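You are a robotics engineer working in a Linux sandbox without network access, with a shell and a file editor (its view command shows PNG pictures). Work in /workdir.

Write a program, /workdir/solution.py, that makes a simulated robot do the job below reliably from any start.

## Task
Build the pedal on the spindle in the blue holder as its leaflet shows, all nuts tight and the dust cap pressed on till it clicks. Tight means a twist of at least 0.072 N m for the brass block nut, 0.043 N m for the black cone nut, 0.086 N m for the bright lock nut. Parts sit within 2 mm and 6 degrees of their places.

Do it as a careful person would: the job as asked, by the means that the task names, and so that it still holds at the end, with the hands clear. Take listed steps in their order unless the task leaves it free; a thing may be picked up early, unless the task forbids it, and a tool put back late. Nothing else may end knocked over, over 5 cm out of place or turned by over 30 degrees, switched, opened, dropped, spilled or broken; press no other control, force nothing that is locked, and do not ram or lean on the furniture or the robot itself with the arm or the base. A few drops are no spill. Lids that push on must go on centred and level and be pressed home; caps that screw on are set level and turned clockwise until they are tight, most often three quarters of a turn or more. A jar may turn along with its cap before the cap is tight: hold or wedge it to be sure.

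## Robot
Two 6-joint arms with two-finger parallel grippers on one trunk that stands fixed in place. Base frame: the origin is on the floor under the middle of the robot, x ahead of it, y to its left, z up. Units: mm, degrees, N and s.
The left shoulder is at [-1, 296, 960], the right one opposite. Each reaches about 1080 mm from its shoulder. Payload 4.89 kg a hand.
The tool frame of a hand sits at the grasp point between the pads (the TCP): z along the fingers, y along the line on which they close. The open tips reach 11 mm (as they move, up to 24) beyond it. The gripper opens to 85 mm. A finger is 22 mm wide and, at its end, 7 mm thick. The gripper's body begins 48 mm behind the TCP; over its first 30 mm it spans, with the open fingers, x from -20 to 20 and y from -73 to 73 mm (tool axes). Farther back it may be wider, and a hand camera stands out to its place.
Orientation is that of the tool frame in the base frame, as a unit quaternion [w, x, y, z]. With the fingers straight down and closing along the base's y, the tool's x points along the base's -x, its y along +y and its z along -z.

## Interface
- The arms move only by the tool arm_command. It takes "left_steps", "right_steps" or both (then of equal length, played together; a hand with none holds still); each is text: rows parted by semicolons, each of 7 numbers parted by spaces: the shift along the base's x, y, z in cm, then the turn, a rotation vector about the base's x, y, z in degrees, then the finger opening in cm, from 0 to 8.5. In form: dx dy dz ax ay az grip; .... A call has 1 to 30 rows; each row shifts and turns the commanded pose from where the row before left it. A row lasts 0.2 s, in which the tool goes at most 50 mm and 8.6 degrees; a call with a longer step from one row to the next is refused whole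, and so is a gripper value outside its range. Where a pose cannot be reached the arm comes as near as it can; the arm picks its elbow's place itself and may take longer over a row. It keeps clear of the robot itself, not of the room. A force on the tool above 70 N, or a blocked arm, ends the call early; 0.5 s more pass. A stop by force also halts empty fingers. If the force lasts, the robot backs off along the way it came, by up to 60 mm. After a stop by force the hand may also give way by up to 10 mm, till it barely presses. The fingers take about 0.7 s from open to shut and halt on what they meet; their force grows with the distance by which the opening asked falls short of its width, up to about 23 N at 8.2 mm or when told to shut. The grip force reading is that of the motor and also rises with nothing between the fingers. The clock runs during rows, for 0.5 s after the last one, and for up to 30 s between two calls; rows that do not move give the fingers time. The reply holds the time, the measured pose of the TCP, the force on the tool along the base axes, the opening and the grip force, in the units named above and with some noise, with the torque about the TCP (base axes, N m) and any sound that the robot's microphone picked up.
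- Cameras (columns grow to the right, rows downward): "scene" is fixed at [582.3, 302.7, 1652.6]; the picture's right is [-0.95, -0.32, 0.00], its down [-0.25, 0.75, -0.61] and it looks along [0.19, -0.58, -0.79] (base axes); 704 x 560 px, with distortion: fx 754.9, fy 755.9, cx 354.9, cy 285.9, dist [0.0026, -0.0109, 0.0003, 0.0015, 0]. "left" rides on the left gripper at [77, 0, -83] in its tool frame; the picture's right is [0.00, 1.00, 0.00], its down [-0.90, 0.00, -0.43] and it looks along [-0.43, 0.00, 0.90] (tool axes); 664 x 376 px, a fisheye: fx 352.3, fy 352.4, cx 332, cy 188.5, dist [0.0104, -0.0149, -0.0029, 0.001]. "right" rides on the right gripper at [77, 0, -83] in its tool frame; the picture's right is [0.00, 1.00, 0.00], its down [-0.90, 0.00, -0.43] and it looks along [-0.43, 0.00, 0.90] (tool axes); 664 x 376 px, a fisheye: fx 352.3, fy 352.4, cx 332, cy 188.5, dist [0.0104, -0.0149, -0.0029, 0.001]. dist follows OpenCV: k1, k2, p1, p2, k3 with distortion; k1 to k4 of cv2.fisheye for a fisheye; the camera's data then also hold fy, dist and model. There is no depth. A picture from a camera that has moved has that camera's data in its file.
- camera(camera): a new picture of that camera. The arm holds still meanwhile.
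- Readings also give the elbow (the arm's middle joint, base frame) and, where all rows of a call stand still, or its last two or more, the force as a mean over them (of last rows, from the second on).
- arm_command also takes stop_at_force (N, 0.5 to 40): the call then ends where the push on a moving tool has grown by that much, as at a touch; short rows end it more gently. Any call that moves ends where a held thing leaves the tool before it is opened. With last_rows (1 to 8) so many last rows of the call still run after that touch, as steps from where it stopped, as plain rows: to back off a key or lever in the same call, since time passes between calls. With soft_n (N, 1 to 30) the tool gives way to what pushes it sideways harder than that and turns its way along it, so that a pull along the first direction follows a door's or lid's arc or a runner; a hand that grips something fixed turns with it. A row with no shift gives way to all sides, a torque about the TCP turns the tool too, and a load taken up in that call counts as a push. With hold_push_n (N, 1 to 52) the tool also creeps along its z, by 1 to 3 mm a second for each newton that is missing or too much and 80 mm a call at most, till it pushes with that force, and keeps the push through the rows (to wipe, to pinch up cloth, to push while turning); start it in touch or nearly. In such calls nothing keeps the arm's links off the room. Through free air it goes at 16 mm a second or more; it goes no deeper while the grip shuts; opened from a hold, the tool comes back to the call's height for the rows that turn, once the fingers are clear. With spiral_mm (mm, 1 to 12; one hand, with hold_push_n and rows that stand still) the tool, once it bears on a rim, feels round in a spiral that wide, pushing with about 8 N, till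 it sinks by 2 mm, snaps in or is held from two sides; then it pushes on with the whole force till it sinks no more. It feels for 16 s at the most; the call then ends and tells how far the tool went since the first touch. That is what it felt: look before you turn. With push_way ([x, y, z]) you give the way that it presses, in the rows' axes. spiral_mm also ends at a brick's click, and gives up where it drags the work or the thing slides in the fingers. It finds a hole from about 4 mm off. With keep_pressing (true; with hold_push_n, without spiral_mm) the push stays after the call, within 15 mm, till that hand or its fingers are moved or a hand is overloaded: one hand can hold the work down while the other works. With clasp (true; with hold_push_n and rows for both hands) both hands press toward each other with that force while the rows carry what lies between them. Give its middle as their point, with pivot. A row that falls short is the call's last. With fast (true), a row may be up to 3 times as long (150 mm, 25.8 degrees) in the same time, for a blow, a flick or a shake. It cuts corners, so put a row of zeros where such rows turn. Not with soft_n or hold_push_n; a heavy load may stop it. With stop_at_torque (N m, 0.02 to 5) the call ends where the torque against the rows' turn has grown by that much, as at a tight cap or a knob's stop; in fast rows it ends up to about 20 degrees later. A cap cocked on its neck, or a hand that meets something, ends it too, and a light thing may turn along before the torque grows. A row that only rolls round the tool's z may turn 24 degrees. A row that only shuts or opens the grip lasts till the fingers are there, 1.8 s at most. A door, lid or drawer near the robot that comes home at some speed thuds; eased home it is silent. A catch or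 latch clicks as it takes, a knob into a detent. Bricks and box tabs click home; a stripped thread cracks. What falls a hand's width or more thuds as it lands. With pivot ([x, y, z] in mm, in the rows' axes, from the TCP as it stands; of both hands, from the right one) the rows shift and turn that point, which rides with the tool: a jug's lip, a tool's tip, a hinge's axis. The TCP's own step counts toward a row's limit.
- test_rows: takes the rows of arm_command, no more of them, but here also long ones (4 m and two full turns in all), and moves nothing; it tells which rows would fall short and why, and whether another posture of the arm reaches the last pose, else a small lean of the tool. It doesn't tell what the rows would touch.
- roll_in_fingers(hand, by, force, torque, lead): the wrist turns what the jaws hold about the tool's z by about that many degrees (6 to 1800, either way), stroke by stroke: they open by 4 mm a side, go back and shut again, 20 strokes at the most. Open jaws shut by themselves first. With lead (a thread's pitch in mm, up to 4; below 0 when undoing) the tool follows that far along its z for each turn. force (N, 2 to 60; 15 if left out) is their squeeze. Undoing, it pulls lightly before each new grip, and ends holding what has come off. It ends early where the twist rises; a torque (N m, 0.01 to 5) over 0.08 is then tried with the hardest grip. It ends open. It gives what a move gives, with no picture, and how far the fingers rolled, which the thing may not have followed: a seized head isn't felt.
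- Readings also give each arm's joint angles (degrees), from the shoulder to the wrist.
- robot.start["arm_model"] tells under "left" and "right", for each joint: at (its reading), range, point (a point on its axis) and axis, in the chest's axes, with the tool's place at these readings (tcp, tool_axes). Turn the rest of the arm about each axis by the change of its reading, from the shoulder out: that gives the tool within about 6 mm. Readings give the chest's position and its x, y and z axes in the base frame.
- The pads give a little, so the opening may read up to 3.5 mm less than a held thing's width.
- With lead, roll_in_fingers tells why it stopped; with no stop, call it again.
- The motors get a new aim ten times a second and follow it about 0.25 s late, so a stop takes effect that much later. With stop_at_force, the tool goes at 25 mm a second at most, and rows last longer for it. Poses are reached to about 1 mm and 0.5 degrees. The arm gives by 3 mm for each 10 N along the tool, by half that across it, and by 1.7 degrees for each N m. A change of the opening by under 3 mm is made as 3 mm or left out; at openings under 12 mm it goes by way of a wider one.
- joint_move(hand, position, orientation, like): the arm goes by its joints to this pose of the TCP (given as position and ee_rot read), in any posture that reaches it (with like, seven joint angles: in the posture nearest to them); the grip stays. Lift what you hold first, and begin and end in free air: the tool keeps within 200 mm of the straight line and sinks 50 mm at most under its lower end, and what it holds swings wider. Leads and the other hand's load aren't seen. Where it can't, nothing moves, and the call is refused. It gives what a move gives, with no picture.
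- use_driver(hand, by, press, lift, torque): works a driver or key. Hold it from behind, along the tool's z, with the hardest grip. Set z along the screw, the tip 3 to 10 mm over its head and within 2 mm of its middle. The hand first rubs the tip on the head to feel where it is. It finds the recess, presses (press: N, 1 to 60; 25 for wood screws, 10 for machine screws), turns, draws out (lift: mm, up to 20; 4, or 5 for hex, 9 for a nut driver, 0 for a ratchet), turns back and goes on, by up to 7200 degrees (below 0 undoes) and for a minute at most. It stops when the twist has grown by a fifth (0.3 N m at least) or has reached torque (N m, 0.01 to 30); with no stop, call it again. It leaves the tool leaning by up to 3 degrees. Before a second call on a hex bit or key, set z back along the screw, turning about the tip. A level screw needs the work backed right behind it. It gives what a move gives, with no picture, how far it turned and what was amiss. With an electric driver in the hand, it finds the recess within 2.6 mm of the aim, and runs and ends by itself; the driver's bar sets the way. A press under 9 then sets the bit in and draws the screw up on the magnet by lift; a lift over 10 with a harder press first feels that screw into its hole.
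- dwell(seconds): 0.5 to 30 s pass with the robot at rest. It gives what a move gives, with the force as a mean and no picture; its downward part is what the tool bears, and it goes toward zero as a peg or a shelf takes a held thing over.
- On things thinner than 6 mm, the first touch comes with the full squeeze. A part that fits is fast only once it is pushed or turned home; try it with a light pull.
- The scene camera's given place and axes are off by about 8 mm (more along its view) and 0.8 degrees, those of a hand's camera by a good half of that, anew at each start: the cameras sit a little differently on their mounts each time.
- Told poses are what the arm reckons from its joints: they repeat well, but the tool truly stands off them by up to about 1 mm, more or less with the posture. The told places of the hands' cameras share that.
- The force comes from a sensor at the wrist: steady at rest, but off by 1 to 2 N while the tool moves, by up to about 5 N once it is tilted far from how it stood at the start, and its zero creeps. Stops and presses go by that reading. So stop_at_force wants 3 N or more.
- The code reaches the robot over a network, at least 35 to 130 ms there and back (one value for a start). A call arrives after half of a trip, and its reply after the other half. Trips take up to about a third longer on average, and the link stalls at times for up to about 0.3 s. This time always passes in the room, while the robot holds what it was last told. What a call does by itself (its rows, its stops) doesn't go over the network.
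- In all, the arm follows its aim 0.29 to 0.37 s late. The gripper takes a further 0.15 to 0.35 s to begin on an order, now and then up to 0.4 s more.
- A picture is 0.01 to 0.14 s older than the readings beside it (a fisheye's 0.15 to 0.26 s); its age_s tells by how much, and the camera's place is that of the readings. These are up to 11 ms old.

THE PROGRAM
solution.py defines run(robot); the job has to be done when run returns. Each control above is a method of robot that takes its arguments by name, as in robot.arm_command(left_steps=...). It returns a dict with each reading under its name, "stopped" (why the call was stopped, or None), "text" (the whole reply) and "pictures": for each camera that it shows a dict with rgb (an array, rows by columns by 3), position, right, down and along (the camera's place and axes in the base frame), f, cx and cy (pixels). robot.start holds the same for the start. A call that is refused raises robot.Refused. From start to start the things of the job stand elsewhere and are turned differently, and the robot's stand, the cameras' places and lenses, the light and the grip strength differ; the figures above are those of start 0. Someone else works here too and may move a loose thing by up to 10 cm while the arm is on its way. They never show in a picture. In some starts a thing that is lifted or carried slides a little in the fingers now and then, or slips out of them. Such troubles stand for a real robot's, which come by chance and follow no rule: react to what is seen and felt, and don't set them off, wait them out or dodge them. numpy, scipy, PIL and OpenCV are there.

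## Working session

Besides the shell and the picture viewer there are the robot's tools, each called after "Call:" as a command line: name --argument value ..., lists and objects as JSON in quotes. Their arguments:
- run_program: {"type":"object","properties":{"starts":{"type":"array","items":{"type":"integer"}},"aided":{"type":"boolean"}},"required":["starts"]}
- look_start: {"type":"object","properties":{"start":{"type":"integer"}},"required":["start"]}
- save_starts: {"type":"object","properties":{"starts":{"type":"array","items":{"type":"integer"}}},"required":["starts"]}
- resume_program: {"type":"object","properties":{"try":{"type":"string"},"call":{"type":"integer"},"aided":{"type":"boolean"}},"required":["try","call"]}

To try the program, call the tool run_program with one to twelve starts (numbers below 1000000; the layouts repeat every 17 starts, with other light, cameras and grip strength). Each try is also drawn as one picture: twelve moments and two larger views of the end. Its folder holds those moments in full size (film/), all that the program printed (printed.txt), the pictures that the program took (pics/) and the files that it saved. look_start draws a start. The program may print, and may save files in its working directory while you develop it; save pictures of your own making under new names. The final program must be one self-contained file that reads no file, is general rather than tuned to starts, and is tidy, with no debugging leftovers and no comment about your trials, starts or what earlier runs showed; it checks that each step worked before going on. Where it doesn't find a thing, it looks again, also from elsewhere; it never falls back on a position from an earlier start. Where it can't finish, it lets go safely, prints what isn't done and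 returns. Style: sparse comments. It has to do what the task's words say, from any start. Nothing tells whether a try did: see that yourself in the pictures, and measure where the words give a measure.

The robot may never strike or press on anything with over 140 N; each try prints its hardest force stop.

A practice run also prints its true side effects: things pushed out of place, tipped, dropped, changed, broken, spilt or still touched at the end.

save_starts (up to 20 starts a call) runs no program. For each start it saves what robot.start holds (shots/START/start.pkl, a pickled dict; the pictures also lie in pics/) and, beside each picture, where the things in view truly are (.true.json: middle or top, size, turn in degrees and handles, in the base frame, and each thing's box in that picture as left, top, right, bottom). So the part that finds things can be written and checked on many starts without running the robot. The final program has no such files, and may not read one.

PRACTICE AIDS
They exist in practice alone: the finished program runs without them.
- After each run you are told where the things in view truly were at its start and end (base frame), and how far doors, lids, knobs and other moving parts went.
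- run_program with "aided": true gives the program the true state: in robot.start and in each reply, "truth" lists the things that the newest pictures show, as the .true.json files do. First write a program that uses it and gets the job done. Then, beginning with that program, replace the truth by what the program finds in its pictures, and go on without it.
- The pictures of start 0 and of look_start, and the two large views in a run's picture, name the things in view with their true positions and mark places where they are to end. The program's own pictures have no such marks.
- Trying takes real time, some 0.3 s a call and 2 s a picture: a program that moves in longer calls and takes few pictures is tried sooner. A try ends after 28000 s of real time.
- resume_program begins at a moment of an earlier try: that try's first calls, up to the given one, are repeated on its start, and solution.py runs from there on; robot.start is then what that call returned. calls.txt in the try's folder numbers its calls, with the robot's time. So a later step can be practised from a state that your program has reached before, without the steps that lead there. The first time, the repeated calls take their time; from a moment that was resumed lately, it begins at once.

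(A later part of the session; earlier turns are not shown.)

```bash
cd /workdir/dev; cat p6_loose.py p7_world.py
```

```text
# ---------------------------------------------------------------- finding loose parts

def grey_cue(view):
    brightness, warmth, _ = view.colour.transpose(2, 0, 1)
    return np.clip((0.26 - warmth) / 0.08, 0, 1) * (warmth > -0.1) * np.clip((5.3 - brightness) / 0.4, 0, 1)


def thin_cue(view):
    soft = cv2.GaussianBlur(view.rgb, (0, 0), 0.8)
    d = np.log(soft + 8.0) - np.log(cv2.medianBlur(soft, 27) + 8.0)
    return cv2.GaussianBlur(np.clip((abs(d.mean(-1)) + 2 * abs(d[..., 0] - d[..., 2]) - 0.08) / 0.15, 0, 1), (0, 0), 1.5)


class Volume:
    """For each small cell of a box on the table, how much more the views show a cue there than around it."""
    STEP = 3.0

    def __init__(self, views, cue, surround, low, high):
        self.low = np.asarray(low, float)
        self.P = grid(*[np.arange(a, b, self.STEP) for a, b in zip(low, high)]).astype(np.float32)
        total = sum(sample(np.dstack([cue(v) * v.free, v.free]).astype(np.float32), v.px(self.P)) for v in views)
        share = total[..., 0] / (total[..., 1] + 0.5)
        inner = np.maximum(share - 0.8 * ndimage.gaussian_filter(share, surround / self.STEP), 0)[1:-1, 1:-1, 1:-1]
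        self.value = np.pad(inner, 1)

    def index(self, P):
        index = np.rint((P - self.low) / self.STEP).astype(np.int32)
        return tuple(np.clip(index[..., k], 0, n - 1) for k, n in enumerate(self.value.shape))

    def erase(self, points, cells=1):
        mask = np.zeros(self.value.shape, bool)
        mask[self.index(points)] = True
        self.value[ndimage.binary_dilation(mask, iterations=cells)] = 0

    def seeds(self, count):
        soft = ndimage.gaussian_filter(self.value, 0.8)
        ridge = sum(soft == ndimage.maximum_filter1d(soft, 5, axis) for axis in range(3)) >= 2
        return self.P[ridge][np.argsort(-soft[ridge])[:count]]

    def match(self, poses, inside, outside=None):
        """How well the cue fills the inside points and not the outside ones, for things that rest on the bench."""
        at = lambda points: points @ poses[..., :3, :3].swapaxes(-1, -2) + poses[..., None, :3, 3]
        score = np.sqrt(self.value[self.index(at(inside))]).mean(-1)
        if outside is None:
            return score
        lowest = at(inside)[..., 2].min(-1) - self.low[2]
        return score - 0.7 * self.value[self.index(at(outside))].mean(-1) - 0.02 * np.maximum(abs(lowest - 9) - 8, 0)

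    def rods(self, length, count):
        """Poses whose z runs along the best straight stretches."""
        k = np.arange(600) + 0.5
        ways = np.column_stack([np.sqrt(1 - (k / 600) ** 2)[:, None] * np.column_stack([np.cos(2.4 * k), np.sin(2.4 * k)]), k / 600])
        seeds, steps = self.seeds(3000), np.linspace(-0.5, 0.5, 9)[:, None, None] * length
        scores = np.array([np.sqrt(self.value[self.index(seeds + steps * way)]).mean(0) for way in ways])
        best = [pose(seeds[i], swing(Z, ways[scores[:, i].argmax()])) for i in np.argsort(-scores.max(0))[:count * 8]]
        return np.array(distinct(best, 0 * Z, 11, count))

    def settle(self, poses, inside, outside, count):
        """Improves poses by a random local search; returns the best distinct ones."""
        rng, middle = np.random.default_rng(0), inside.mean(0)
        for size in (5, 4, 3, 2, 1.5, 1):
            moves = np.tile(np.eye(4), (120, 1, 1))
            moves[1:, :3, :3] = turn(rng.normal(size=(119, 3)) * size * 0.8)
            moves[1:, :3, 3] = rng.normal(size=(119, 3)) * size * [0.5, 0.5, 1.6] + middle - moves[1:, :3, :3] @ middle
            tries = poses[:, None] @ moves
            scores = self.match(tries, inside, outside)
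            poses = tries[np.arange(len(poses)), scores.argmax(1)]
        return distinct(poses[np.argsort(-scores.max(1))], middle, 24, count)


def distinct(poses, middle, gap, count):
    found, places = [], np.zeros((0, 3))
    for T in poses:
        if len(found) < count and (norm(places - place(T, middle)) > gap).all():
            found.append(T)
            places = np.vstack([places, place(T, middle)])
    return found


def rings(radius, heights, count=6):
    return np.array([[*xy, z] for z in heights for xy in arc(radius, 0, 360 - 360 / count, count)])


def end_for_end(shape):
    return pose(2 * shape.middle * Z, turn(180 * X))


def block_guesses(volume, count):
    inside, outside = rings(7, np.linspace(4, 78, 7), 4), np.vstack([rings(20, (15, 41, 67)), rings(5, (-8, 90), 4)])
    return [[T @ pose(R=rz(roll)) for roll in (0, 30, 60, 90, 120, 150)]
            for T in volume.settle(volume.rods(70, 100) @ pose(-41 * Z), inside, outside, count)]


def cap_guesses(volume, count):
    inside, outside = rings(7, (-7, 0, 7), 4), np.vstack([rings(21, (0, 8)), rings(7, (22, 30), 3)])
    starts = np.array([pose(p) for p in volume.seeds(2000)])
    found = distinct(starts[np.argsort(-volume.match(starts, inside, outside))][:300], 0 * Z, 20, count)
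    leans = [np.eye(3), turn(180 * X)] + [rz(yaw) @ turn(90 * X) for yaw in range(0, 360, 30)]
    return [[T @ pose(R=R) @ pose(-CAP.middle) for R in leans] for T in found]


def frame_guesses(volume, count):
    bolts = grid([-BOLT, BOLT], [0], np.linspace(8, 96, 12)).reshape(2, -1, 3)
    inside = np.vstack([*bolts, grid([-32, -16, 16, 32], [-6, 6], [2]).reshape(-1, 3)])
    outside = grid([-BOLT, BOLT], [0], [-14, 112]).reshape(-1, 3)
    rolls = np.array([pose(R=rz(roll)) @ flip @ pose([BOLT, 0, -z]) for roll in range(0, 360, 5)
                      for flip in (np.eye(4), pose(R=turn(180 * X))) for z in (38, 52, 66)])
    tries = volume.rods(75, 150)[:, None] @ rolls
    scores = np.minimum(*[volume.match(tries, bolt) for bolt in bolts]) + volume.match(tries, inside, outside)
    order = np.argsort(-scores.max(1))[:50]
    found = volume.settle(tries[order, scores.argmax(1)[order]], inside, outside, count)
    return [[T @ way @ pose(z * Z) for way in (np.eye(4), end_for_end(FRAME)) for z in (-6, 0, 6)] for T in found]


def resting(shape, R):
    """The pose with rotation R in which a part stands on level ground, its middle over the origin."""
    return pose([*-(R @ shape.middle)[:2], -(shape.skin @ R.T)[:, 2].min()], R)


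def resting_turns(shape):
    """The ways in which a dropped part may come to lie."""
    flat = [rz(yaw) for yaw in (range(0, 180, 10) if shape is PLATE else (0, 20, 40) if shape in NUTS else (0,))]
    if shape in (LOWER_CUP, UPPER_CUP):
        lean = 72 if shape is UPPER_CUP else 108
        return flat + [turn(180 * X)] + [rz(yaw) @ turn(lean * X) for yaw in range(0, 360, 30)]
    if shape is BARREL or shape in NUTS:
        return flat + [rz(yaw) @ turn(90 * X) for yaw in range(0, 180, 10 if shape is BARREL else 30)]
    return flat


def dropped_guesses(shape, views, world, count):
    """Poses of a small part at the spots where the bench shows something that isn't known to be there."""
    step = 2.0
    P = level_grid(world.site, np.arange(-440, 260, step), np.arange(-360, 400, step))
    P[..., 2] = world.support(P) + min(shape.size[2] * 0.7, 8)
    total = sum(sample(np.dstack([thin_cue(v) * v.free, v.free]).astype(np.float32), v.px(P.astype(np.float32))) for v in views)
    cue = (total[..., 0] / (total[..., 1] + 0.5)).astype(np.float32)
    known = world.points()
    known = known[(known[:, 2] > world.support(known) + 1) & (known[:, 2] < world.support(known) + 45)]
    cue[cKDTree(known[:, :2]).query(P[..., :2], distance_upper_bound=5)[0] < 5] = 0
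    if len(world.leaflets):
        behind = place(inv(world.site), world.leaflets)
        cue[np.isfinite(cKDTree(behind[:, :2]).query(place(inv(world.site), P)[..., :2], distance_upper_bound=12)[0])] = 0
    rests = [pose(R=world.site[:3, :3]) @ resting(shape, R) for R in resting_turns(shape)]
    matches = []
    for rest in rests:
        inside = np.zeros((61, 61), np.uint8)
        outline = (place(rest, shape.skin) @ world.site[:3, :3])[:, 1::-1] / step + 30
        cv2.fillConvexPoly(inside, cv2.convexHull(np.round(outline).astype(np.int32)), 1)
        around = ndimage.binary_dilation(inside, iterations=6) & ~ndimage.binary_dilation(inside, iterations=2)
        matches.append(cv2.filter2D(cue, -1, (inside / inside.sum() - around / around.sum()).astype(np.float32)))
    matches = np.array(matches)
    best = matches.max(0)
    peaks = np.argwhere((best == ndimage.maximum_filter(best, 11)) & (best > 0.1))
    guesses = []
    for i, j in sorted(peaks, key=lambda peak: -best[tuple(peak)])[:count]:
        likely = np.argsort(-matches[:, i, j])[:3 if shape in (PLATE, BARREL) else None]
        guesses.append([shifted(rests[k], [*P[i, j, :2], world.support(P[i, j])]) for k in likely])
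    return guesses


def any_freedom(shape, T, shift, angle):
    spin = [T[:3, 2] * angle * 2] * (shape not in ROUND)
    return freedom(shift * np.eye(3), [T[:3, 0] * angle, T[:3, 1] * angle] + spin)


def fineness(shape):
    return 2.2 if shape in TALL else 1.1


def best_fit(shape, guesses, views, shift, angle, others=()):
    views = nearest_views(views, place(guesses[0], shape.middle), 6)
    if not views:
        return guesses[0], 0.0
    fits = [fit(shape, T, views, any_freedom(shape, T, shift, angle), spacing=1.6 * fineness(shape), rounds=1, tries=12, others=others) for T in guesses]
    T = max(fits, key=lambda found: found[1])[0]
    return fit(shape, T, views, any_freedom(shape, T, shift / 2, angle / 2), spacing=1.15 * fineness(shape), rounds=1, others=others)


# ---------------------------------------------------------------- keeping clear of things

class Part:
    def __init__(self, name, shape, T):
        self.name, self.shape, self.T = name, shape, T
        self.fitted = self.doubtful = self.checked = False

    @property
    def middle(self):
        return place(self.T, self.shape.middle)


def hand_boxes(opening):
    """Low and high corners, in the tool frame, of boxes that cover the gripper and its camera."""
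    half, tip = opening / 2, pad_tip(opening)
    elbow, knuckle = np.array([55.2 + 7 * np.sqrt(opening / 85), -63.5 - 0.28 * opening]), np.array([half + 25.7, tip - 51])
    finger = [(11, half, half + 7, tip - 38, tip), (8, half + 7, half + 12, tip - 45, tip - 6),
              (20.5, half - 1, half + 31, -60, tip - 39), (20.5, max(half - 10, 0), half + 31, -60, -38),
              (15, 30, elbow[0] + 9, -98, elbow[1])]
    finger += [(15, y - 9, y + 9, z - 9, z + 9) for y, z in np.linspace(elbow, knuckle, 5)]
    boxes = [((-x, min(s * y0, s * y1), z0), (x, max(s * y0, s * y1), z1)) for x, y0, y1, z0, z1 in finger for s in (-1, 1)]
    boxes += [((-21, -44, -80), (21, 44, -47)), ((-33, -44, -100), (33, 44, -79)), ((-41, -41, -150), (41, 41, -98)),
              ((-59, -20, -122), (-34, 20, -79)), ((65, -17, -112), (99, 17, -79)), ((37, -11, -128), (82, 11, -97))]
    return np.array(boxes, float)


def corners(boxes):
    return np.concatenate([np.stack([boxes[:, i, 0], boxes[:, j, 1], boxes[:, k, 2]], -1)
                           for i, j, k in itertools.product((0, 1), repeat=3)])


class World:
    """What stands where, and how clear of it the arm would be."""
    FAR = 15.0

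    def __init__(self, kin):
        self.kin, self.holder, self.site, self.table = kin, None, None, None
        self.fixed, self.parts, self.boards, self.walls = [], [], [], []
        self.leaflets = np.zeros((0, 3))

    def support(self, P):
        """The height of the table, board or holder under points."""
        height = np.full(np.shape(P)[:-1], self.table)
        for shape, T in [(BOARD, T) for T in self.boards] + [(HOLDER_BLOCK, self.holder)]:
            over = shape.distance(place(inv(T), P) * [1, 1, 0] + 4 * Z) < 0
            height = np.where(over, self.table + shape.size[2], height)
        return height

    def solids(self, skip=()):
        return self.fixed + [(p.shape, p.T) for p in self.parts if p not in skip and p.T is not None]

    def points(self, skip=()):
        P = np.vstack([place(T, shape.skin) for shape, T in self.solids(skip)] + [self.leaflets])
        return P[P[:, 2] > self.table + 1].astype(np.float32)

    def room(self, poses):
        """How far the arm's links stay from the walls, the table and the leaflets; negative out of reach."""
        elbow, wrist1, wrist2, centre, _ = self.kin.solve(poses)[2]
        links = np.stack([elbow, wrist1, wrist2, centre, (wrist2 + centre) / 2, centre + 60 * poses[..., :3, 2]], -2)
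        gap = (links[..., 2] - self.table - 60).min(-1)
        for inward, offset in self.walls:
            gap = np.minimum(gap, (links @ inward - offset - 54).min(-1))
        if len(self.leaflets):
            gap = np.minimum(gap, self.leaflet_tree.query(links)[0].min(-1) - 60)
        return np.where(self.kin.reaches(poses), gap, -99)

    def clearance(self, poses, opening, P, load=None, floor=-99.0):
        """The least gap between the hand, with its load (shape, place in the hand), and the points P, table or walls."""
        boxes, least = hand_boxes(opening).astype(np.float32), self.FAR
        outer, low, high = corners(boxes), boxes[:, 0].min(0) - self.FAR, boxes[:, 1].max(0) + self.FAR
        for T in np.reshape(poses, (-1, 4, 4)):
            ends = place(T, outer)
            least = min([least, ends[:, 2].min() - self.table] + [(ends @ inward).min() - offset for inward, offset in self.walls])
            q = (P - T[:3, 3].astype(np.float32)) @ T[:3, :3].astype(np.float32)
            near = q[(q[:, 2] < high[2]) & (q[:, 2] > low[2])]
            near = near[((near[:, :2] > low[:2]) & (near[:, :2] < high[:2])).all(1), None]
            if len(near):
                outside = np.maximum(boxes[:, 0] - near, near - boxes[:, 1])
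                least = min(least, (norm(np.maximum(outside, 0)) + np.minimum(outside.max(-1), 0)).min())
            if load is not None:
                least = min(least, load[0].distance(place(inv(load[1]), q), self.FAR).min())
            if least < floor:
                break
        return least
```

```bash
cd /workdir/dev; cat p90_look.py
```

```text
# ---------------------------------------------------------------- moving and looking

OVERVIEWS = [[(450, -250, 0, 10), (600, -330, 0, 5), (620, -170, -40, 5)],
             [(400, -100, 0, 10), (520, -380, 20, 10), (680, -250, 0, 15)]]
SURVEY = [(-290, 220, 0, -10), (-290, 60, 0, -10), (-290, -90, 0, -10), (-150, -90, 0, -10), (-150, 60, 0, -10),
          (-150, 220, 0, -10), (-30, 200, 0, 5), (-20, 60, 0, 0), (-20, -90, 0, 0), (70, -90, 0, 5), (70, 60, 0, 10),
          (70, 200, 0, 20), (20, 130, 90, 0), (-140, 130, 90, 0), (-140, 60, -90, 0), (40, 60, -90, 0),
          (20, -100, -90, 5), (-140, -100, -90, 5)]


class Worker:
    """The right arm with its camera, in the world that it has seen."""

    def __init__(self, robot):
        self.robot, self.arm = robot, Arm(robot, 'right')
        self.world = World(self.arm.kin)
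        self.told_mount = self.mount = inv(self.arm.T) @ View(robot.start['pictures']['right'], 85).told
        self.cast = np.zeros(3, np.float32)
        self.held = self.hold = self.grasp = None

    def look(self):
        self.arm.rows(np.zeros(3))
        view = View(self.robot.camera(camera='right')['pictures']['right'], self.arm.width)
        view.colour -= self.cast
        return view.mount(self.told_mount, self.mount)

    def look_from(self, T):
        if self.arm.line(T):
            raise Failed('the arm was stopped while looking round')
        return self.look()

    def survey_views(self, variant=0):
        """Pictures of the whole bench; each variant takes them from other places."""
        site, views = self.world.site, []
        self.arm.fingers(85)
        for ahead, left, yaw, pitch in SURVEY:
            T = site @ pose([ahead - 35 * variant, left + 25 * variant, 220], hand_rot(yaw + (-40, 0, 40)[(variant + 1) % 3], pitch))
            T[0, 3] = max(T[0, 3], 400)
            if self.world.table is None:
                views.append(self.look_from(T))
            elif self.route(T):
                self.travel(T)
                views.append(self.look())
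        return views

    def survey(self):
        """Finds the holder, calibrates the camera and maps the bench."""
        world, views = self.world, []
        Arm(self.robot, 'left').line(pose([430, 330, 1150], DOWN))
        for places in OVERVIEWS:
            views += [self.look_from(pose([x, y, 1120], hand_rot(yaw, pitch))) for x, y, yaw, pitch in places]
            table = find_table_height(views)
            cast = colour_cast(views, table)
            self.cast = self.cast + cast
            for view in views:
                view.colour -= cast
            guesses = find_holder(views, table)
            if guesses:
                break
        for guess in guesses:
            world.site = guess @ pose(R=rz(-90))
            near = self.survey_views() + [self.look_from(world.site @ pose([0, 0, 185], hand_rot(yaw))) for yaw in (-90, 0, 90)]
            views += near
            self.mount = calibrate(views, self.told_mount)
            for view in views:
                view.mount(self.told_mount, self.mount)
            holder, score = fit(HOLDER, guess, nearest_views(views, guess[:3, 3], 8), upright_freedom(8, 8, 4), 4, rounds=3)
            if score > 0.4:
                break
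        else:
            raise Failed('the blue holder was not found')
        holder = self.feel_height(holder)
        for view in views:
            view.mount(self.told_mount, self.mount)
        world.holder, world.site, world.table = holder, holder @ pose(R=rz(-90)), holder[2, 3]
        world.fixed.append((HOLDER, holder))
        for side in (-1, 1):
            edge = find_wall(views, world.site, side)
            if edge is not None:
                inward = -side * world.site[:3, 1]
                world.walls.append((inward, inward @ world.site[:3, 3] - edge))
        world.leaflets = find_leaflets(views, world.site)
        world.leaflet_tree = cKDTree(world.leaflets)
        boards = find_boards(views, world.site) or find_boards(views + self.survey_views(1), world.site)
        if not boards:
            raise Failed('the boards with the parts were not found')
        for stands, parts, T in boards:
            world.boards.append(T)
            world.fixed += [(BOARD, T), (stands, T)]
            world.parts += [Part(name, shape, T @ at) for name, shape, at in parts]
        world.parts += [Part('frame', FRAME, None), Part('tread block', BLOCK, None), Part('tread block', BLOCK, None),
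                        Part('dust cap', CAP, None)]
        self.find_missing(near)
        if any(part.T is None for part in world.parts):
            self.find_missing(near + self.survey_views(1))

    def feel_height(self, holder):
        """Touches the spindle's tip, and corrects the heights of the holder and the camera by that."""
        arm = self.arm
        arm.fingers(0)
        tip = holder @ pose([0, 0, SPINDLE_TOP + pad_tip(0)], hand_rot(0))
        arm.line(shifted(tip, 8 * Z), step=8)
        touched = arm.line(shifted(tip, -5 * Z), step=0.8, stop_at_force=3)
        error = arm.p[2] - tip[2, 3]
        print('  touch', bool(touched), round(holder[2, 3], 1), round(error, 1), arm.force)  #dbg
        arm.shift(40 * Z, step=14)
        if not touched or abs(error) > 3:
            return holder
        self.mount = pose(-error * Z) @ self.mount
        return shifted(holder, error * Z)

    def find_missing(self, views, least=0.41):
        """Searches the views for the frame, blocks or cap whose place isn't known."""
        world = self.world
        low, high = world.site[:3, 3] + [-390, -310, 0], world.site[:3, 3] + [260, 330, 106]
        behind = np.vstack([world.leaflets + d * world.site[:3, 0] for d in range(0, 120, 4)])
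        for shape, cue, surround, guess in ((BLOCK, grey_cue, 21, block_guesses), (CAP, grey_cue, 21, cap_guesses),
                                            (FRAME, thin_cue, 9, frame_guesses)):
            missing = [part for part in world.parts if part.T is None and part.shape is shape and part is not self.held]
            if not missing:
                continue
            volume = Volume(views, cue, surround, low, high)
            volume.erase(behind[behind[:, 2] < high[2]], 2)
            for known, T in world.solids():
                if known in (BLOCK, CAP):
                    volume.erase(place(T, known.skin), 3)
            volume.erase(world.points())
            fits = [best_fit(shape, guesses, views, 3, 4) for guesses in guess(volume, len(missing) + 3)]
            print('  missing', missing[0].name, [(place(T, shape.middle).round().tolist(), round(score, 2)) for T, score in fits])  #dbg
            found = distinct([T for T, score in sorted(fits, key=lambda f: -f[1]) if score > least], shape.middle, 15, len(missing))
            for part, T in zip(missing, found):
                part.T, part.doubtful = T, True

    def load(self):
        return None if self.held is None else (self.held.shape, self.hold)

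    def route(self, goal):
        """A clear way to goal: straight if it is short or high, else up, across and down, or by way of the free front."""
        world, start, opening = self.world, self.arm.T, max(self.arm.grip, self.arm.width)
        P, load = world.points([self.held]), self.load()
        need = min(7.0, *[world.clearance(T, opening, P, load) - 0.7 for T in (start, goal)])
        if world.clearance(goal, opening, P, load) < 0.7 or world.room(goal) < 0:
            return None
        lifted = lambda T, z: shifted(T, Z * max(z - T[2, 3], 0))
        routes = [[start, goal]] * int(norm((goal - start)[:2, 3]) < 130)
        for z in world.table + np.array([135, 175, 210, 250, 290]):
            routes.append([start, lifted(start, z), lifted(goal, z), goal])
        for z in world.table + np.array([130, 190, 240, 290]):
            for yaw in (0, 90, -90):
                front = world.site @ pose([-130, 60, max(z - world.table, 190)], hand_rot(yaw))
                for inward in (0, 50):
                    ends = [shifted(lifted(T, z), -inward * world.site[:3, 0]) for T in (start, goal)]
                    routes.append([start, ends[0], front, ends[1], goal])
        for stops in routes:
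            fine = np.concatenate([world.kin.path(a, b, 8, 3) for a, b in zip(stops, stops[1:])])
            inner = np.minimum(norm(fine[:, :3, 3] - start[:3, 3]), norm(fine[:, :3, 3] - goal[:3, 3])) > 25
            if (world.room(fine).min() > min(0, world.room(start) - 1) and world.clearance(fine, opening, P, load, need) >= need
                    and world.clearance(fine[inner], opening, P, load, need) >= min(need + 3, 7)):
                return stops
        return None

    def travel(self, goal):
        stops = self.route(goal)
        if stops is None:
            raise Failed('there is no clear way for the arm')
        legs = [self.world.kin.path(a, b, 25) for a, b in zip(stops, stops[1:])]
        legs = [np.concatenate([leg[1:], leg[-1:]]) for leg in legs if not np.allclose(leg[0], leg[-1], atol=0.02)]
        if legs and self.arm.follow(np.concatenate([self.arm.T[None]] + legs)[:-1]):
            raise Failed('the arm was stopped on its way')
        if norm(self.arm.p - goal[:3, 3]) > 5:
            raise Failed('the arm fell short of its goal')

    def viewpoints(self, point, first):
        """Clear tool poses from which the camera sees a point, with the way that each looks."""
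        world = self.world
        P = world.points([self.held])
        P = P[norm(P - point) < 400]
        for steep, reach in ((55, 150), (40, 175), (70, 200), (40, 220), (55, 240), (25, 240)):
            for yaw in sorted(range(-180, 180, 30), key=lambda yaw: abs(wrap(yaw - first)) + abs(yaw) / 2):
                T = pose(R=hand_rot(yaw, 72 - steep))
                T[:3, 3] = point - reach * (rz(yaw) @ turn(Y * steep) @ X) - T[:3, :3] @ self.mount[:3, 3]
                if world.room(T) > 5 and world.clearance(T, 60, P) >= 10:
                    yield yaw, T

    def views_of(self, point, count, first=None, part=None):
        """Pictures of a point from different sides, where no other thing than part hides it."""
        self.arm.fingers(60)
        views, taken = [], []
        others = [(shape, inv(T)) for shape, T in self.world.solids([part]) if part and not part.fitted and shape.size[2] > 30]
        for yaw, T in self.viewpoints(point, bearing(-self.arm.T[:3, 0]) if first is None else first):
            eye = place(T, self.mount[:3, 3])
            if (all(abs(wrap(yaw - other)) >= 60 for other in taken)
                    and not any(shape.hides(place(back, [point]), place(back, eye))[0] for shape, back in others) and self.route(T)):
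                self.travel(T)
                views.append(self.look())
                taken.append(yaw)
                if len(views) == count:
                    break
        if not views:
            raise Failed('there is no place to look from')
        return views

    def inspect(self, part):
        """Measures a loose part's pose from close by; tells whether it is there."""
        world, shape = self.world, part.shape
        others = [(s, T) for s, T in world.solids([part]) if s.size[2] > 30 and norm(T[:3, 3] - part.middle) < 150]
        views = self.views_of(part.middle, 2 if shape in (BLOCK, BARREL) or part.T[2, 2] > 0.99 else 3, part=part)
        starts = [part.T] + [part.T @ end_for_end(shape)] * (shape in (CAP, LOWER_CUP, UPPER_CUP))
        fits = [fit(shape, T, views, any_freedom(shape, T, 2.5, 3), fineness(shape), others=others) for T in starts]
        T, score = max(fits, key=lambda found: found[1])
        if shape in REVERSIBLE and T[2, 2] < 0:
            T = T @ end_for_end(shape)
        if T[2, 2] > 0.97:
            bases = [world.support(T[:3, 3])] + [part.T[2, 3]] * int(part.T[2, 2] > 0.99999)
            base = min(bases, key=lambda z: abs(z - T[2, 3]))
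            level = pose([*place(T, shape.middle)[:2], base], swing(T[:3, 2], Z) @ T[:3, :3])
            level, level_score = fit(shape, level, views, upright_freedom(1, 0, 2 * (shape not in ROUND)), fineness(shape), others=others)
            if level_score > score - 0.05:
                T, score = level, level_score
        print('  inspect', part.name, place(T, shape.middle), place(T, shape.middle) - part.middle, 'tilt', angle_between(T[:3, 2], Z).round(1), [round(f[1], 2) for f in fits], round(score, 2))  #dbg
        for view in views: show('inspect', view, [(shape, T)])  #dbg
        if score > 0.36:
            part.T, part.doubtful = T, False
        return score > 0.36

    def locate(self, part):
        """Makes sure where a loose part is: from close by where it was last, else by searching the bench."""
        world = self.world
        if part.T is not None and self.inspect(part):
            return
        for variant in range(3):
            part.T = None
            views = self.survey_views(variant)
            for other in world.parts:
                if other.T is not None and not other.fitted and other.shape in (FRAME, BLOCK, CAP):
                    if best_fit(other.shape, [other.T], views, 1.5, 2)[1] < 0.36:
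                        other.T = None
            self.find_missing(views, 0.41 - 0.03 * variant)
            if part.shape in (FRAME, BLOCK, CAP):
                guesses = [] if part.T is None else [part.T]
            else:
                fits = [best_fit(part.shape, poses, views, 2, 3) for poses in dropped_guesses(part.shape, views, world, 8)]
                print('  dropped', [(place(T, part.shape.middle).round().tolist(), round(score, 2)) for T, score in fits])  #dbg
                guesses = [T for T, score in sorted(fits, key=lambda found: -found[1]) if score > 0.25][:4]
            for part.T in guesses:
                if self.inspect(part):
                    return
        part.T = None
        raise Hopeless('the %s was not found' % part.name)
```

```bash
cd /workdir/dev; cat p91_hand.py
```

```text
# ---------------------------------------------------------------- taking hold

# Width between the pads, height of the hold on the part, and how far a pad reaches below that height.
RING_HOLDS = {SEAL: (22, 2, 4), CAGE: (16.4, 1.8, 4), LOWER_CUP: (22, 0.9, 4), UPPER_CUP: (22, 10.1, 4),
              WASHER: (15.8, 1, 4), BRASS_NUT: (11, 5.5, 4.8), CONE_NUT: (13, 6.5, 4.8), LOCK_NUT: (12, 4.5, 4.2)}


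class Grasp:
    """A way to hold a part: the tool's pose G in the part's frame.

    The pads' leading corner lies so deep beyond a point of the part's axis: along it, or across it for a part that lies."""

    def __init__(self, width, height, depth, yaw, pitch, cost, shallow=False, across=False):
        self.width, self.pitch, self.cost, self.shallow = width, pitch, cost, shallow
        self.kind = width, height, depth, pitch
        slant = np.radians(90 - abs(pitch) if across else abs(pitch))
        inset = min(depth / (2 * np.sin(slant) + 1e-6), 11)
        back = min((depth - inset * np.sin(slant)) / np.cos(slant), 25)
        edge = np.sign(pitch) * (-1 if across else 1)
        self.G = pose(height * Z, hand_rot(yaw, pitch)) @ pose([edge * (inset - 11), 0, back - pad_tip(width)])


def ring_grasps(shape):
    width, height, depth = RING_HOLDS[shape]
    pitches = ((-35, 0), (-28, 2), (-43, 2), (-52, 5), (-18, 6), (0, 8), (-62, 9), (-70, 10))
    yaws = range(0, 360, 60 if shape in NUTS else 15)
    found = [Grasp(width, height, depth, yaw, pitch, cost) for yaw in yaws for pitch, cost in pitches]
    if shape in NUTS:
        found += [Grasp(width, height - 1.5, depth + 1.2, yaw, pitch, cost - 0.5) for yaw in yaws for pitch, cost in pitches]
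        found += [Grasp(width * 1.15, shape.size[2] / 2, 4, yaw + 30, pitch, 20, across=True) for yaw in yaws for pitch in (-43, -52, -62, -70)]
    elif shape is not UPPER_CUP:
        top = max(height, 1.8)
        found += [Grasp(width, top, top - 1, yaw, pitch, 12 - pitch / 6, shallow=True) for yaw in yaws for pitch in (0, -10, -18, -26)]
    return found


def grasps(shape):
    if shape in RING_HOLDS:
        return ring_grasps(shape)
    pitches = (0, -15, 15, -30, 30, -45, 45, -60, 60, -72, 72)
    if shape is PLATE:
        return ([Grasp(27.8, 1.3, 4.2, yaw, pitch, abs(pitch + 30) / 10) for yaw in (0, 180) for pitch in pitches[:7]]
                + [Grasp(27.8, 2, 1, yaw, pitch, 10 + abs(pitch) / 6, shallow=True) for yaw in (0, 180) for pitch in (0, -12, 12)])
    sides, heights, depth, lying_depths = {
        BARREL: ([(16, yaw) for yaw in range(0, 360, 15)], (72, 50), 14, (6.5,)),
        CAP: ([(25.8, yaw) for yaw in range(0, 360, 15)], (14, 11), 9, (10, 7)),
        FRAME: ([(57.6, 90), (57.6, 270)], (70, 60, 45, 30), 9, (9, 7, 5.5, 4, 2.8)),
        BLOCK: ([(24.6, 0), (21.6, 90), (24.6, 180), (21.6, 270)], (58, 66, 41), 12, (10.5, 8.5, 6))}[shape]
    found = []
    for (width, yaw), height, pitch in itertools.product(sides, heights, pitches):
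        cost = abs(pitch + 10 * (shape is BARREL)) / 10 + abs(height - heights[0]) / 15
        found.append(Grasp(width, height, depth, yaw, pitch, cost))
        found += [Grasp(width, height, d, yaw, pitch, cost + 0.5 + 6 / d, across=True) for d in lying_depths if abs(pitch) > 40]
    return found


def stretch(T, way, length, step=6.0):
    return np.array([shifted(T, way * d) for d in np.linspace(0, length, int(np.ceil(length / step)) + 1)])


def hand_yaw(T):
    return bearing(np.cross(T[:3, 1], Z))


class Handler(Worker):
    def way_in(self, part, grasp):
        """How to come at a part with a grasp: (cost, opening, way out), or None."""
        world, T = self.world, part.T @ grasp.G
        if world.room(T) < 0 or T[2, 2] > -0.3 or abs(T[2, 1]) > 0.6:
            return None
        others = world.points([part])
        others = others[norm(others - T[:3, 3]) < 330]
        if world.clearance(T, grasp.width, others) < 0.3:
            return None
        everything = np.vstack([others, place(part.T, part.shape.skin).astype(np.float32)])
        for gap, extra in ((5, 0), (3, 1), (2, 3)):
            opening = grasp.width + 2 * gap
            for way in (Z, -T[:3, 2]):
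                path = stretch(T, way, 45)
                least = world.clearance(path, opening, everything, floor=0.8)
                if least >= 0.8 and world.room(path).min() >= 0:
                    lift = stretch(shifted(T, 4 * Z), Z, 56)
                    if world.room(lift).min() >= 0 and world.clearance(lift, grasp.width, others, floor=0.8) >= 0.8:
                        return extra + max(0, 2.5 - least) + max(0, 20 - world.room(T)) / 10, opening, way
        return None

    def choose(self, part, onward):
        """The best grasp that can take the part and for which onward gives a plan (its cost first)."""
        best, known, start = None, {}, part.T
        ends = [start] + [start @ end_for_end(part.shape)] * int(part.shape in REVERSIBLE and start[2, 2] < 0.5)
        for grasp, part.T in itertools.product(sorted(grasps(part.shape), key=lambda g: g.cost), ends):
            if best and grasp.cost + min(plan[0] for plan in known.values() if plan) >= best[0]:
                break
            key = grasp.kind if part.shape in ROUND + NUTS else grasp
            way = self.way_in(part, grasp) if known.get(key, True) else None
            if way and key not in known:
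                known[key] = onward(grasp)
            if way and known[key]:
                cost = grasp.cost + way[0] + known[key][0] + abs(wrap(hand_yaw(part.T @ grasp.G) - 90)) / 120
                if best is None or cost < best[0]:
                    best = cost, part.T, grasp, way[1], way[2]
        part.T = best[1] if best else start
        print('  choose', part.name, best and (round(best[0], 1), best[2].kind, round(hand_yaw(part.T @ best[2].G)), best[3], best[4]))  #dbg
        return best and best[2:]

    def close_in(self, T, way, distance, force=6):
        """Comes to T against way from distance away, in shorter and shorter legs that trim the sideways error."""
        for left in [d for d in (9, 2.5) if d < distance - 2] + [0]:
            if self.arm.line(shifted(T, way * left), step=5 if left > 5 else 1.3, stop_at_force=force):
                return False
        return True

    def grips(self):
        return self.arm.width > self.arm.grip + 2.5

    def check_grip(self):
        if not self.grips():
            raise Slipped('the %s has left the fingers' % self.held.name)

    def pick(self, part, grasp, opening, way):
        arm, shape = self.arm, part.shape
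        checked, part.doubtful = part.checked, True
        arm.fingers(opening)
        self.travel(shifted(part.T @ grasp.G, way * 45))
        view = self.look()
        T, score = fit(shape, part.T, [view], upright_freedom(1.5, 0, 2 * (shape not in ROUND)), fineness(shape))
        print('  pre', part.name, T[:3, 3] - part.T[:3, 3], round(score, 2))  #dbg
        show('pre ' + part.name, view, [(shape, T)])  #dbg
        if score > 0.3 and norm(T[:3, 3] - part.T[:3, 3]) < (2 if checked else 4):
            part.T = T
        elif not checked or score < 0.2:
            raise Failed('the %s is not seen where it was' % part.name)
        goal = part.T @ grasp.G
        if not self.close_in(goal, way, 45) and norm(arm.p - goal[:3, 3]) > 2:
            arm.shift(30 * way, step=10)
            raise Failed('the hand met something on its way to the ' + part.name)
        if grasp.shallow:
            arm.fingers(grasp.width + 4)
            arm.shift(-3 * Z, step=0.5, stop_at_force=3)
        self.hold = inv(arm.T) @ part.T
        arm.fingers(max(grasp.width - 9, 0))
        arm.feel()
        print('  width', arm.width, grasp.width, arm.p - goal[:3, 3], arm.force)  #dbg
        if abs(arm.width - grasp.width) > 2.6:
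            arm.fingers(opening)
            arm.shift(45 * way, step=10)
            raise Failed('the fingers did not get the ' + part.name)
        point = place(grasp.G, [0, 0, pad_tip(grasp.width)])
        R = swing(self.hold[:3, :3] @ grasp.G[:3, 1], Y) @ self.hold[:3, :3]
        self.hold = pose(place(self.hold, point) * [1, 0, 1] - R @ point, R)
        self.held, self.grasp = part, grasp
        if arm.shift(10 * Z, step=3, stop_at_force=20) or arm.shift(50 * Z, step=12):
            self.check_grip()
            raise Failed('the %s is caught' % part.name)
        self.check_grip()

    def measure_hold(self, view):
        """Finds how the held part lies between the fingers, which may have let it slide."""
        self.check_grip()
        shape, side = self.held.shape, view.tool[:3, 1]
        P, ahead = view.tool @ self.hold, unit(np.cross(side, Z))
        long = shape in TALL + (PLATE,)
        near = freedom([0.6 * side, 1.2 * ahead], [1.2 * side] * long + [Z] * (shape is PLATE))
        wide = freedom([0.6 * side, 3 * ahead, 3 * Z], [5 * side] + [4 * Z] * (shape is PLATE))
        Q, score = fit(shape, P, [view], near, fineness(shape))
        slid, slid_score = fit(shape, P, [view], wide, fineness(shape), rounds=3, tries=60)
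        axes = np.array([ahead, side, Z]).T  #dbg
        print('  inhand', *[x for A, s in ((Q, score), (slid, slid_score)) for x in ((place(A, shape.middle) - place(P, shape.middle)) @ axes, (turn_of(A[:3, :3] @ P[:3, :3].T) @ axes)[1:].round(1), round(s, 2))])  #dbg
        if slid_score > max(score + 0.1, 0.4):
            Q = slid
        self.hold = inv(view.tool) @ Q
        return Q

    def let_go(self, T):
        self.arm.fingers(self.grasp.width + 7)
        self.held.T, self.held = T, None

    def way_to_stand(self, part, hold, width):
        """A free spot on the table where a part held so can be stood up: (cost, its pose there), or None."""
        world = self.world
        P = world.points([part])
        spots = [place(world.site, [ahead, left, 0]) for ahead in (-190, -250, -310, -130) for left in (0, 70, -70, 140, -140, 210)]
        for number, spot in enumerate(spots):
            if norm((P - spot)[:, :2]).min() < 60 or world.support(spot) > world.table:
                continue
            for yaw in (90, 270, 0, 180) if part.shape in (FRAME, BLOCK, PLATE) else range(0, 360, 45):
                upright = pose(spot, rz(yaw + bearing(world.site[:, 0])))
                T = shifted(upright, 4 * Z) @ inv(hold)
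                if world.room(stretch(T, Z, 60)).min() > 10 and world.clearance(stretch(T, -T[:3, 2], 40), width + 7, P, floor=0.5) >= 0.5:
                    return number / 10, upright
        return None

    def set_down(self):
        """Stands the held part upright on a free spot, where it can be taken afresh."""
        arm, part = self.arm, self.held
        plan = self.way_to_stand(part, self.hold, self.grasp.width)
        if plan is None:
            raise Failed('there is no spot to put the %s down' % part.name)
        upright = plan[1]
        self.travel(shifted(upright, 25 * Z) @ inv(self.hold))
        view = self.look()
        Q = self.measure_hold(view)
        show('stand', view, [(part.shape, Q)])  #dbg
        arm.line(shifted(upright, 9 * Z) @ inv(self.hold), step=4, stop_at_force=3)
        touched = arm.line(shifted(upright, -7 * Z) @ inv(self.hold), step=1.2, stop_at_force=3)
        print('  set', bool(touched), (arm.T @ self.hold)[:3, 3] - upright[:3, 3])  #dbg
        self.check_grip()
        self.let_go(upright)
        arm.shift(-40 * arm.T[:3, 2], step=10)
        part.doubtful = True

    def fetch(self, part, onward):
        """Takes a part with a hold for which onward has a plan, standing it up on the table first if need be."""
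        for _ in range(3):
            part.checked = part.T is None or part.doubtful
            if part.checked:
                self.locate(part)
            plan = self.choose(part, lambda grasp: onward(inv(grasp.G), grasp.width) if grasp.cost < 20 else None)
            if plan:
                return self.pick(part, *plan)
            plan = self.choose(part, lambda grasp: self.way_to_stand(part, inv(grasp.G), grasp.width))
            if plan is None:
                part.doubtful = True
                break
            self.pick(part, *plan)
            self.set_down()
        raise Failed('the %s cannot be reached' % part.name)

    def withdraw(self):
        """After a mishap: takes note of a lost part and raises the hand clear of the work."""
        arm, world = self.arm, self.world
        arm.feel()
        if self.held and not self.grips():
            self.held.T, self.held = None, None
        lowest = arm.p[2] - 25 if self.held is None else place(arm.T @ self.hold, self.held.shape.skin)[:, 2].min()
        rise = world.table + SPINDLE_TOP + 12 - lowest
        if rise > 0:
            path = stretch(arm.T, Z, rise)
            ways = [T for T, room in zip(path, np.minimum.accumulate(world.room(path))) if room > -5] or [arm.T]
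            if arm.line(ways[-1], step=5, stop_at_force=15) and not self.held:
                arm.shift(-30 * arm.T[:3, 2], step=5, stop_at_force=15)
        if self.held and not self.grips():
            self.held.T, self.held = None, None
```

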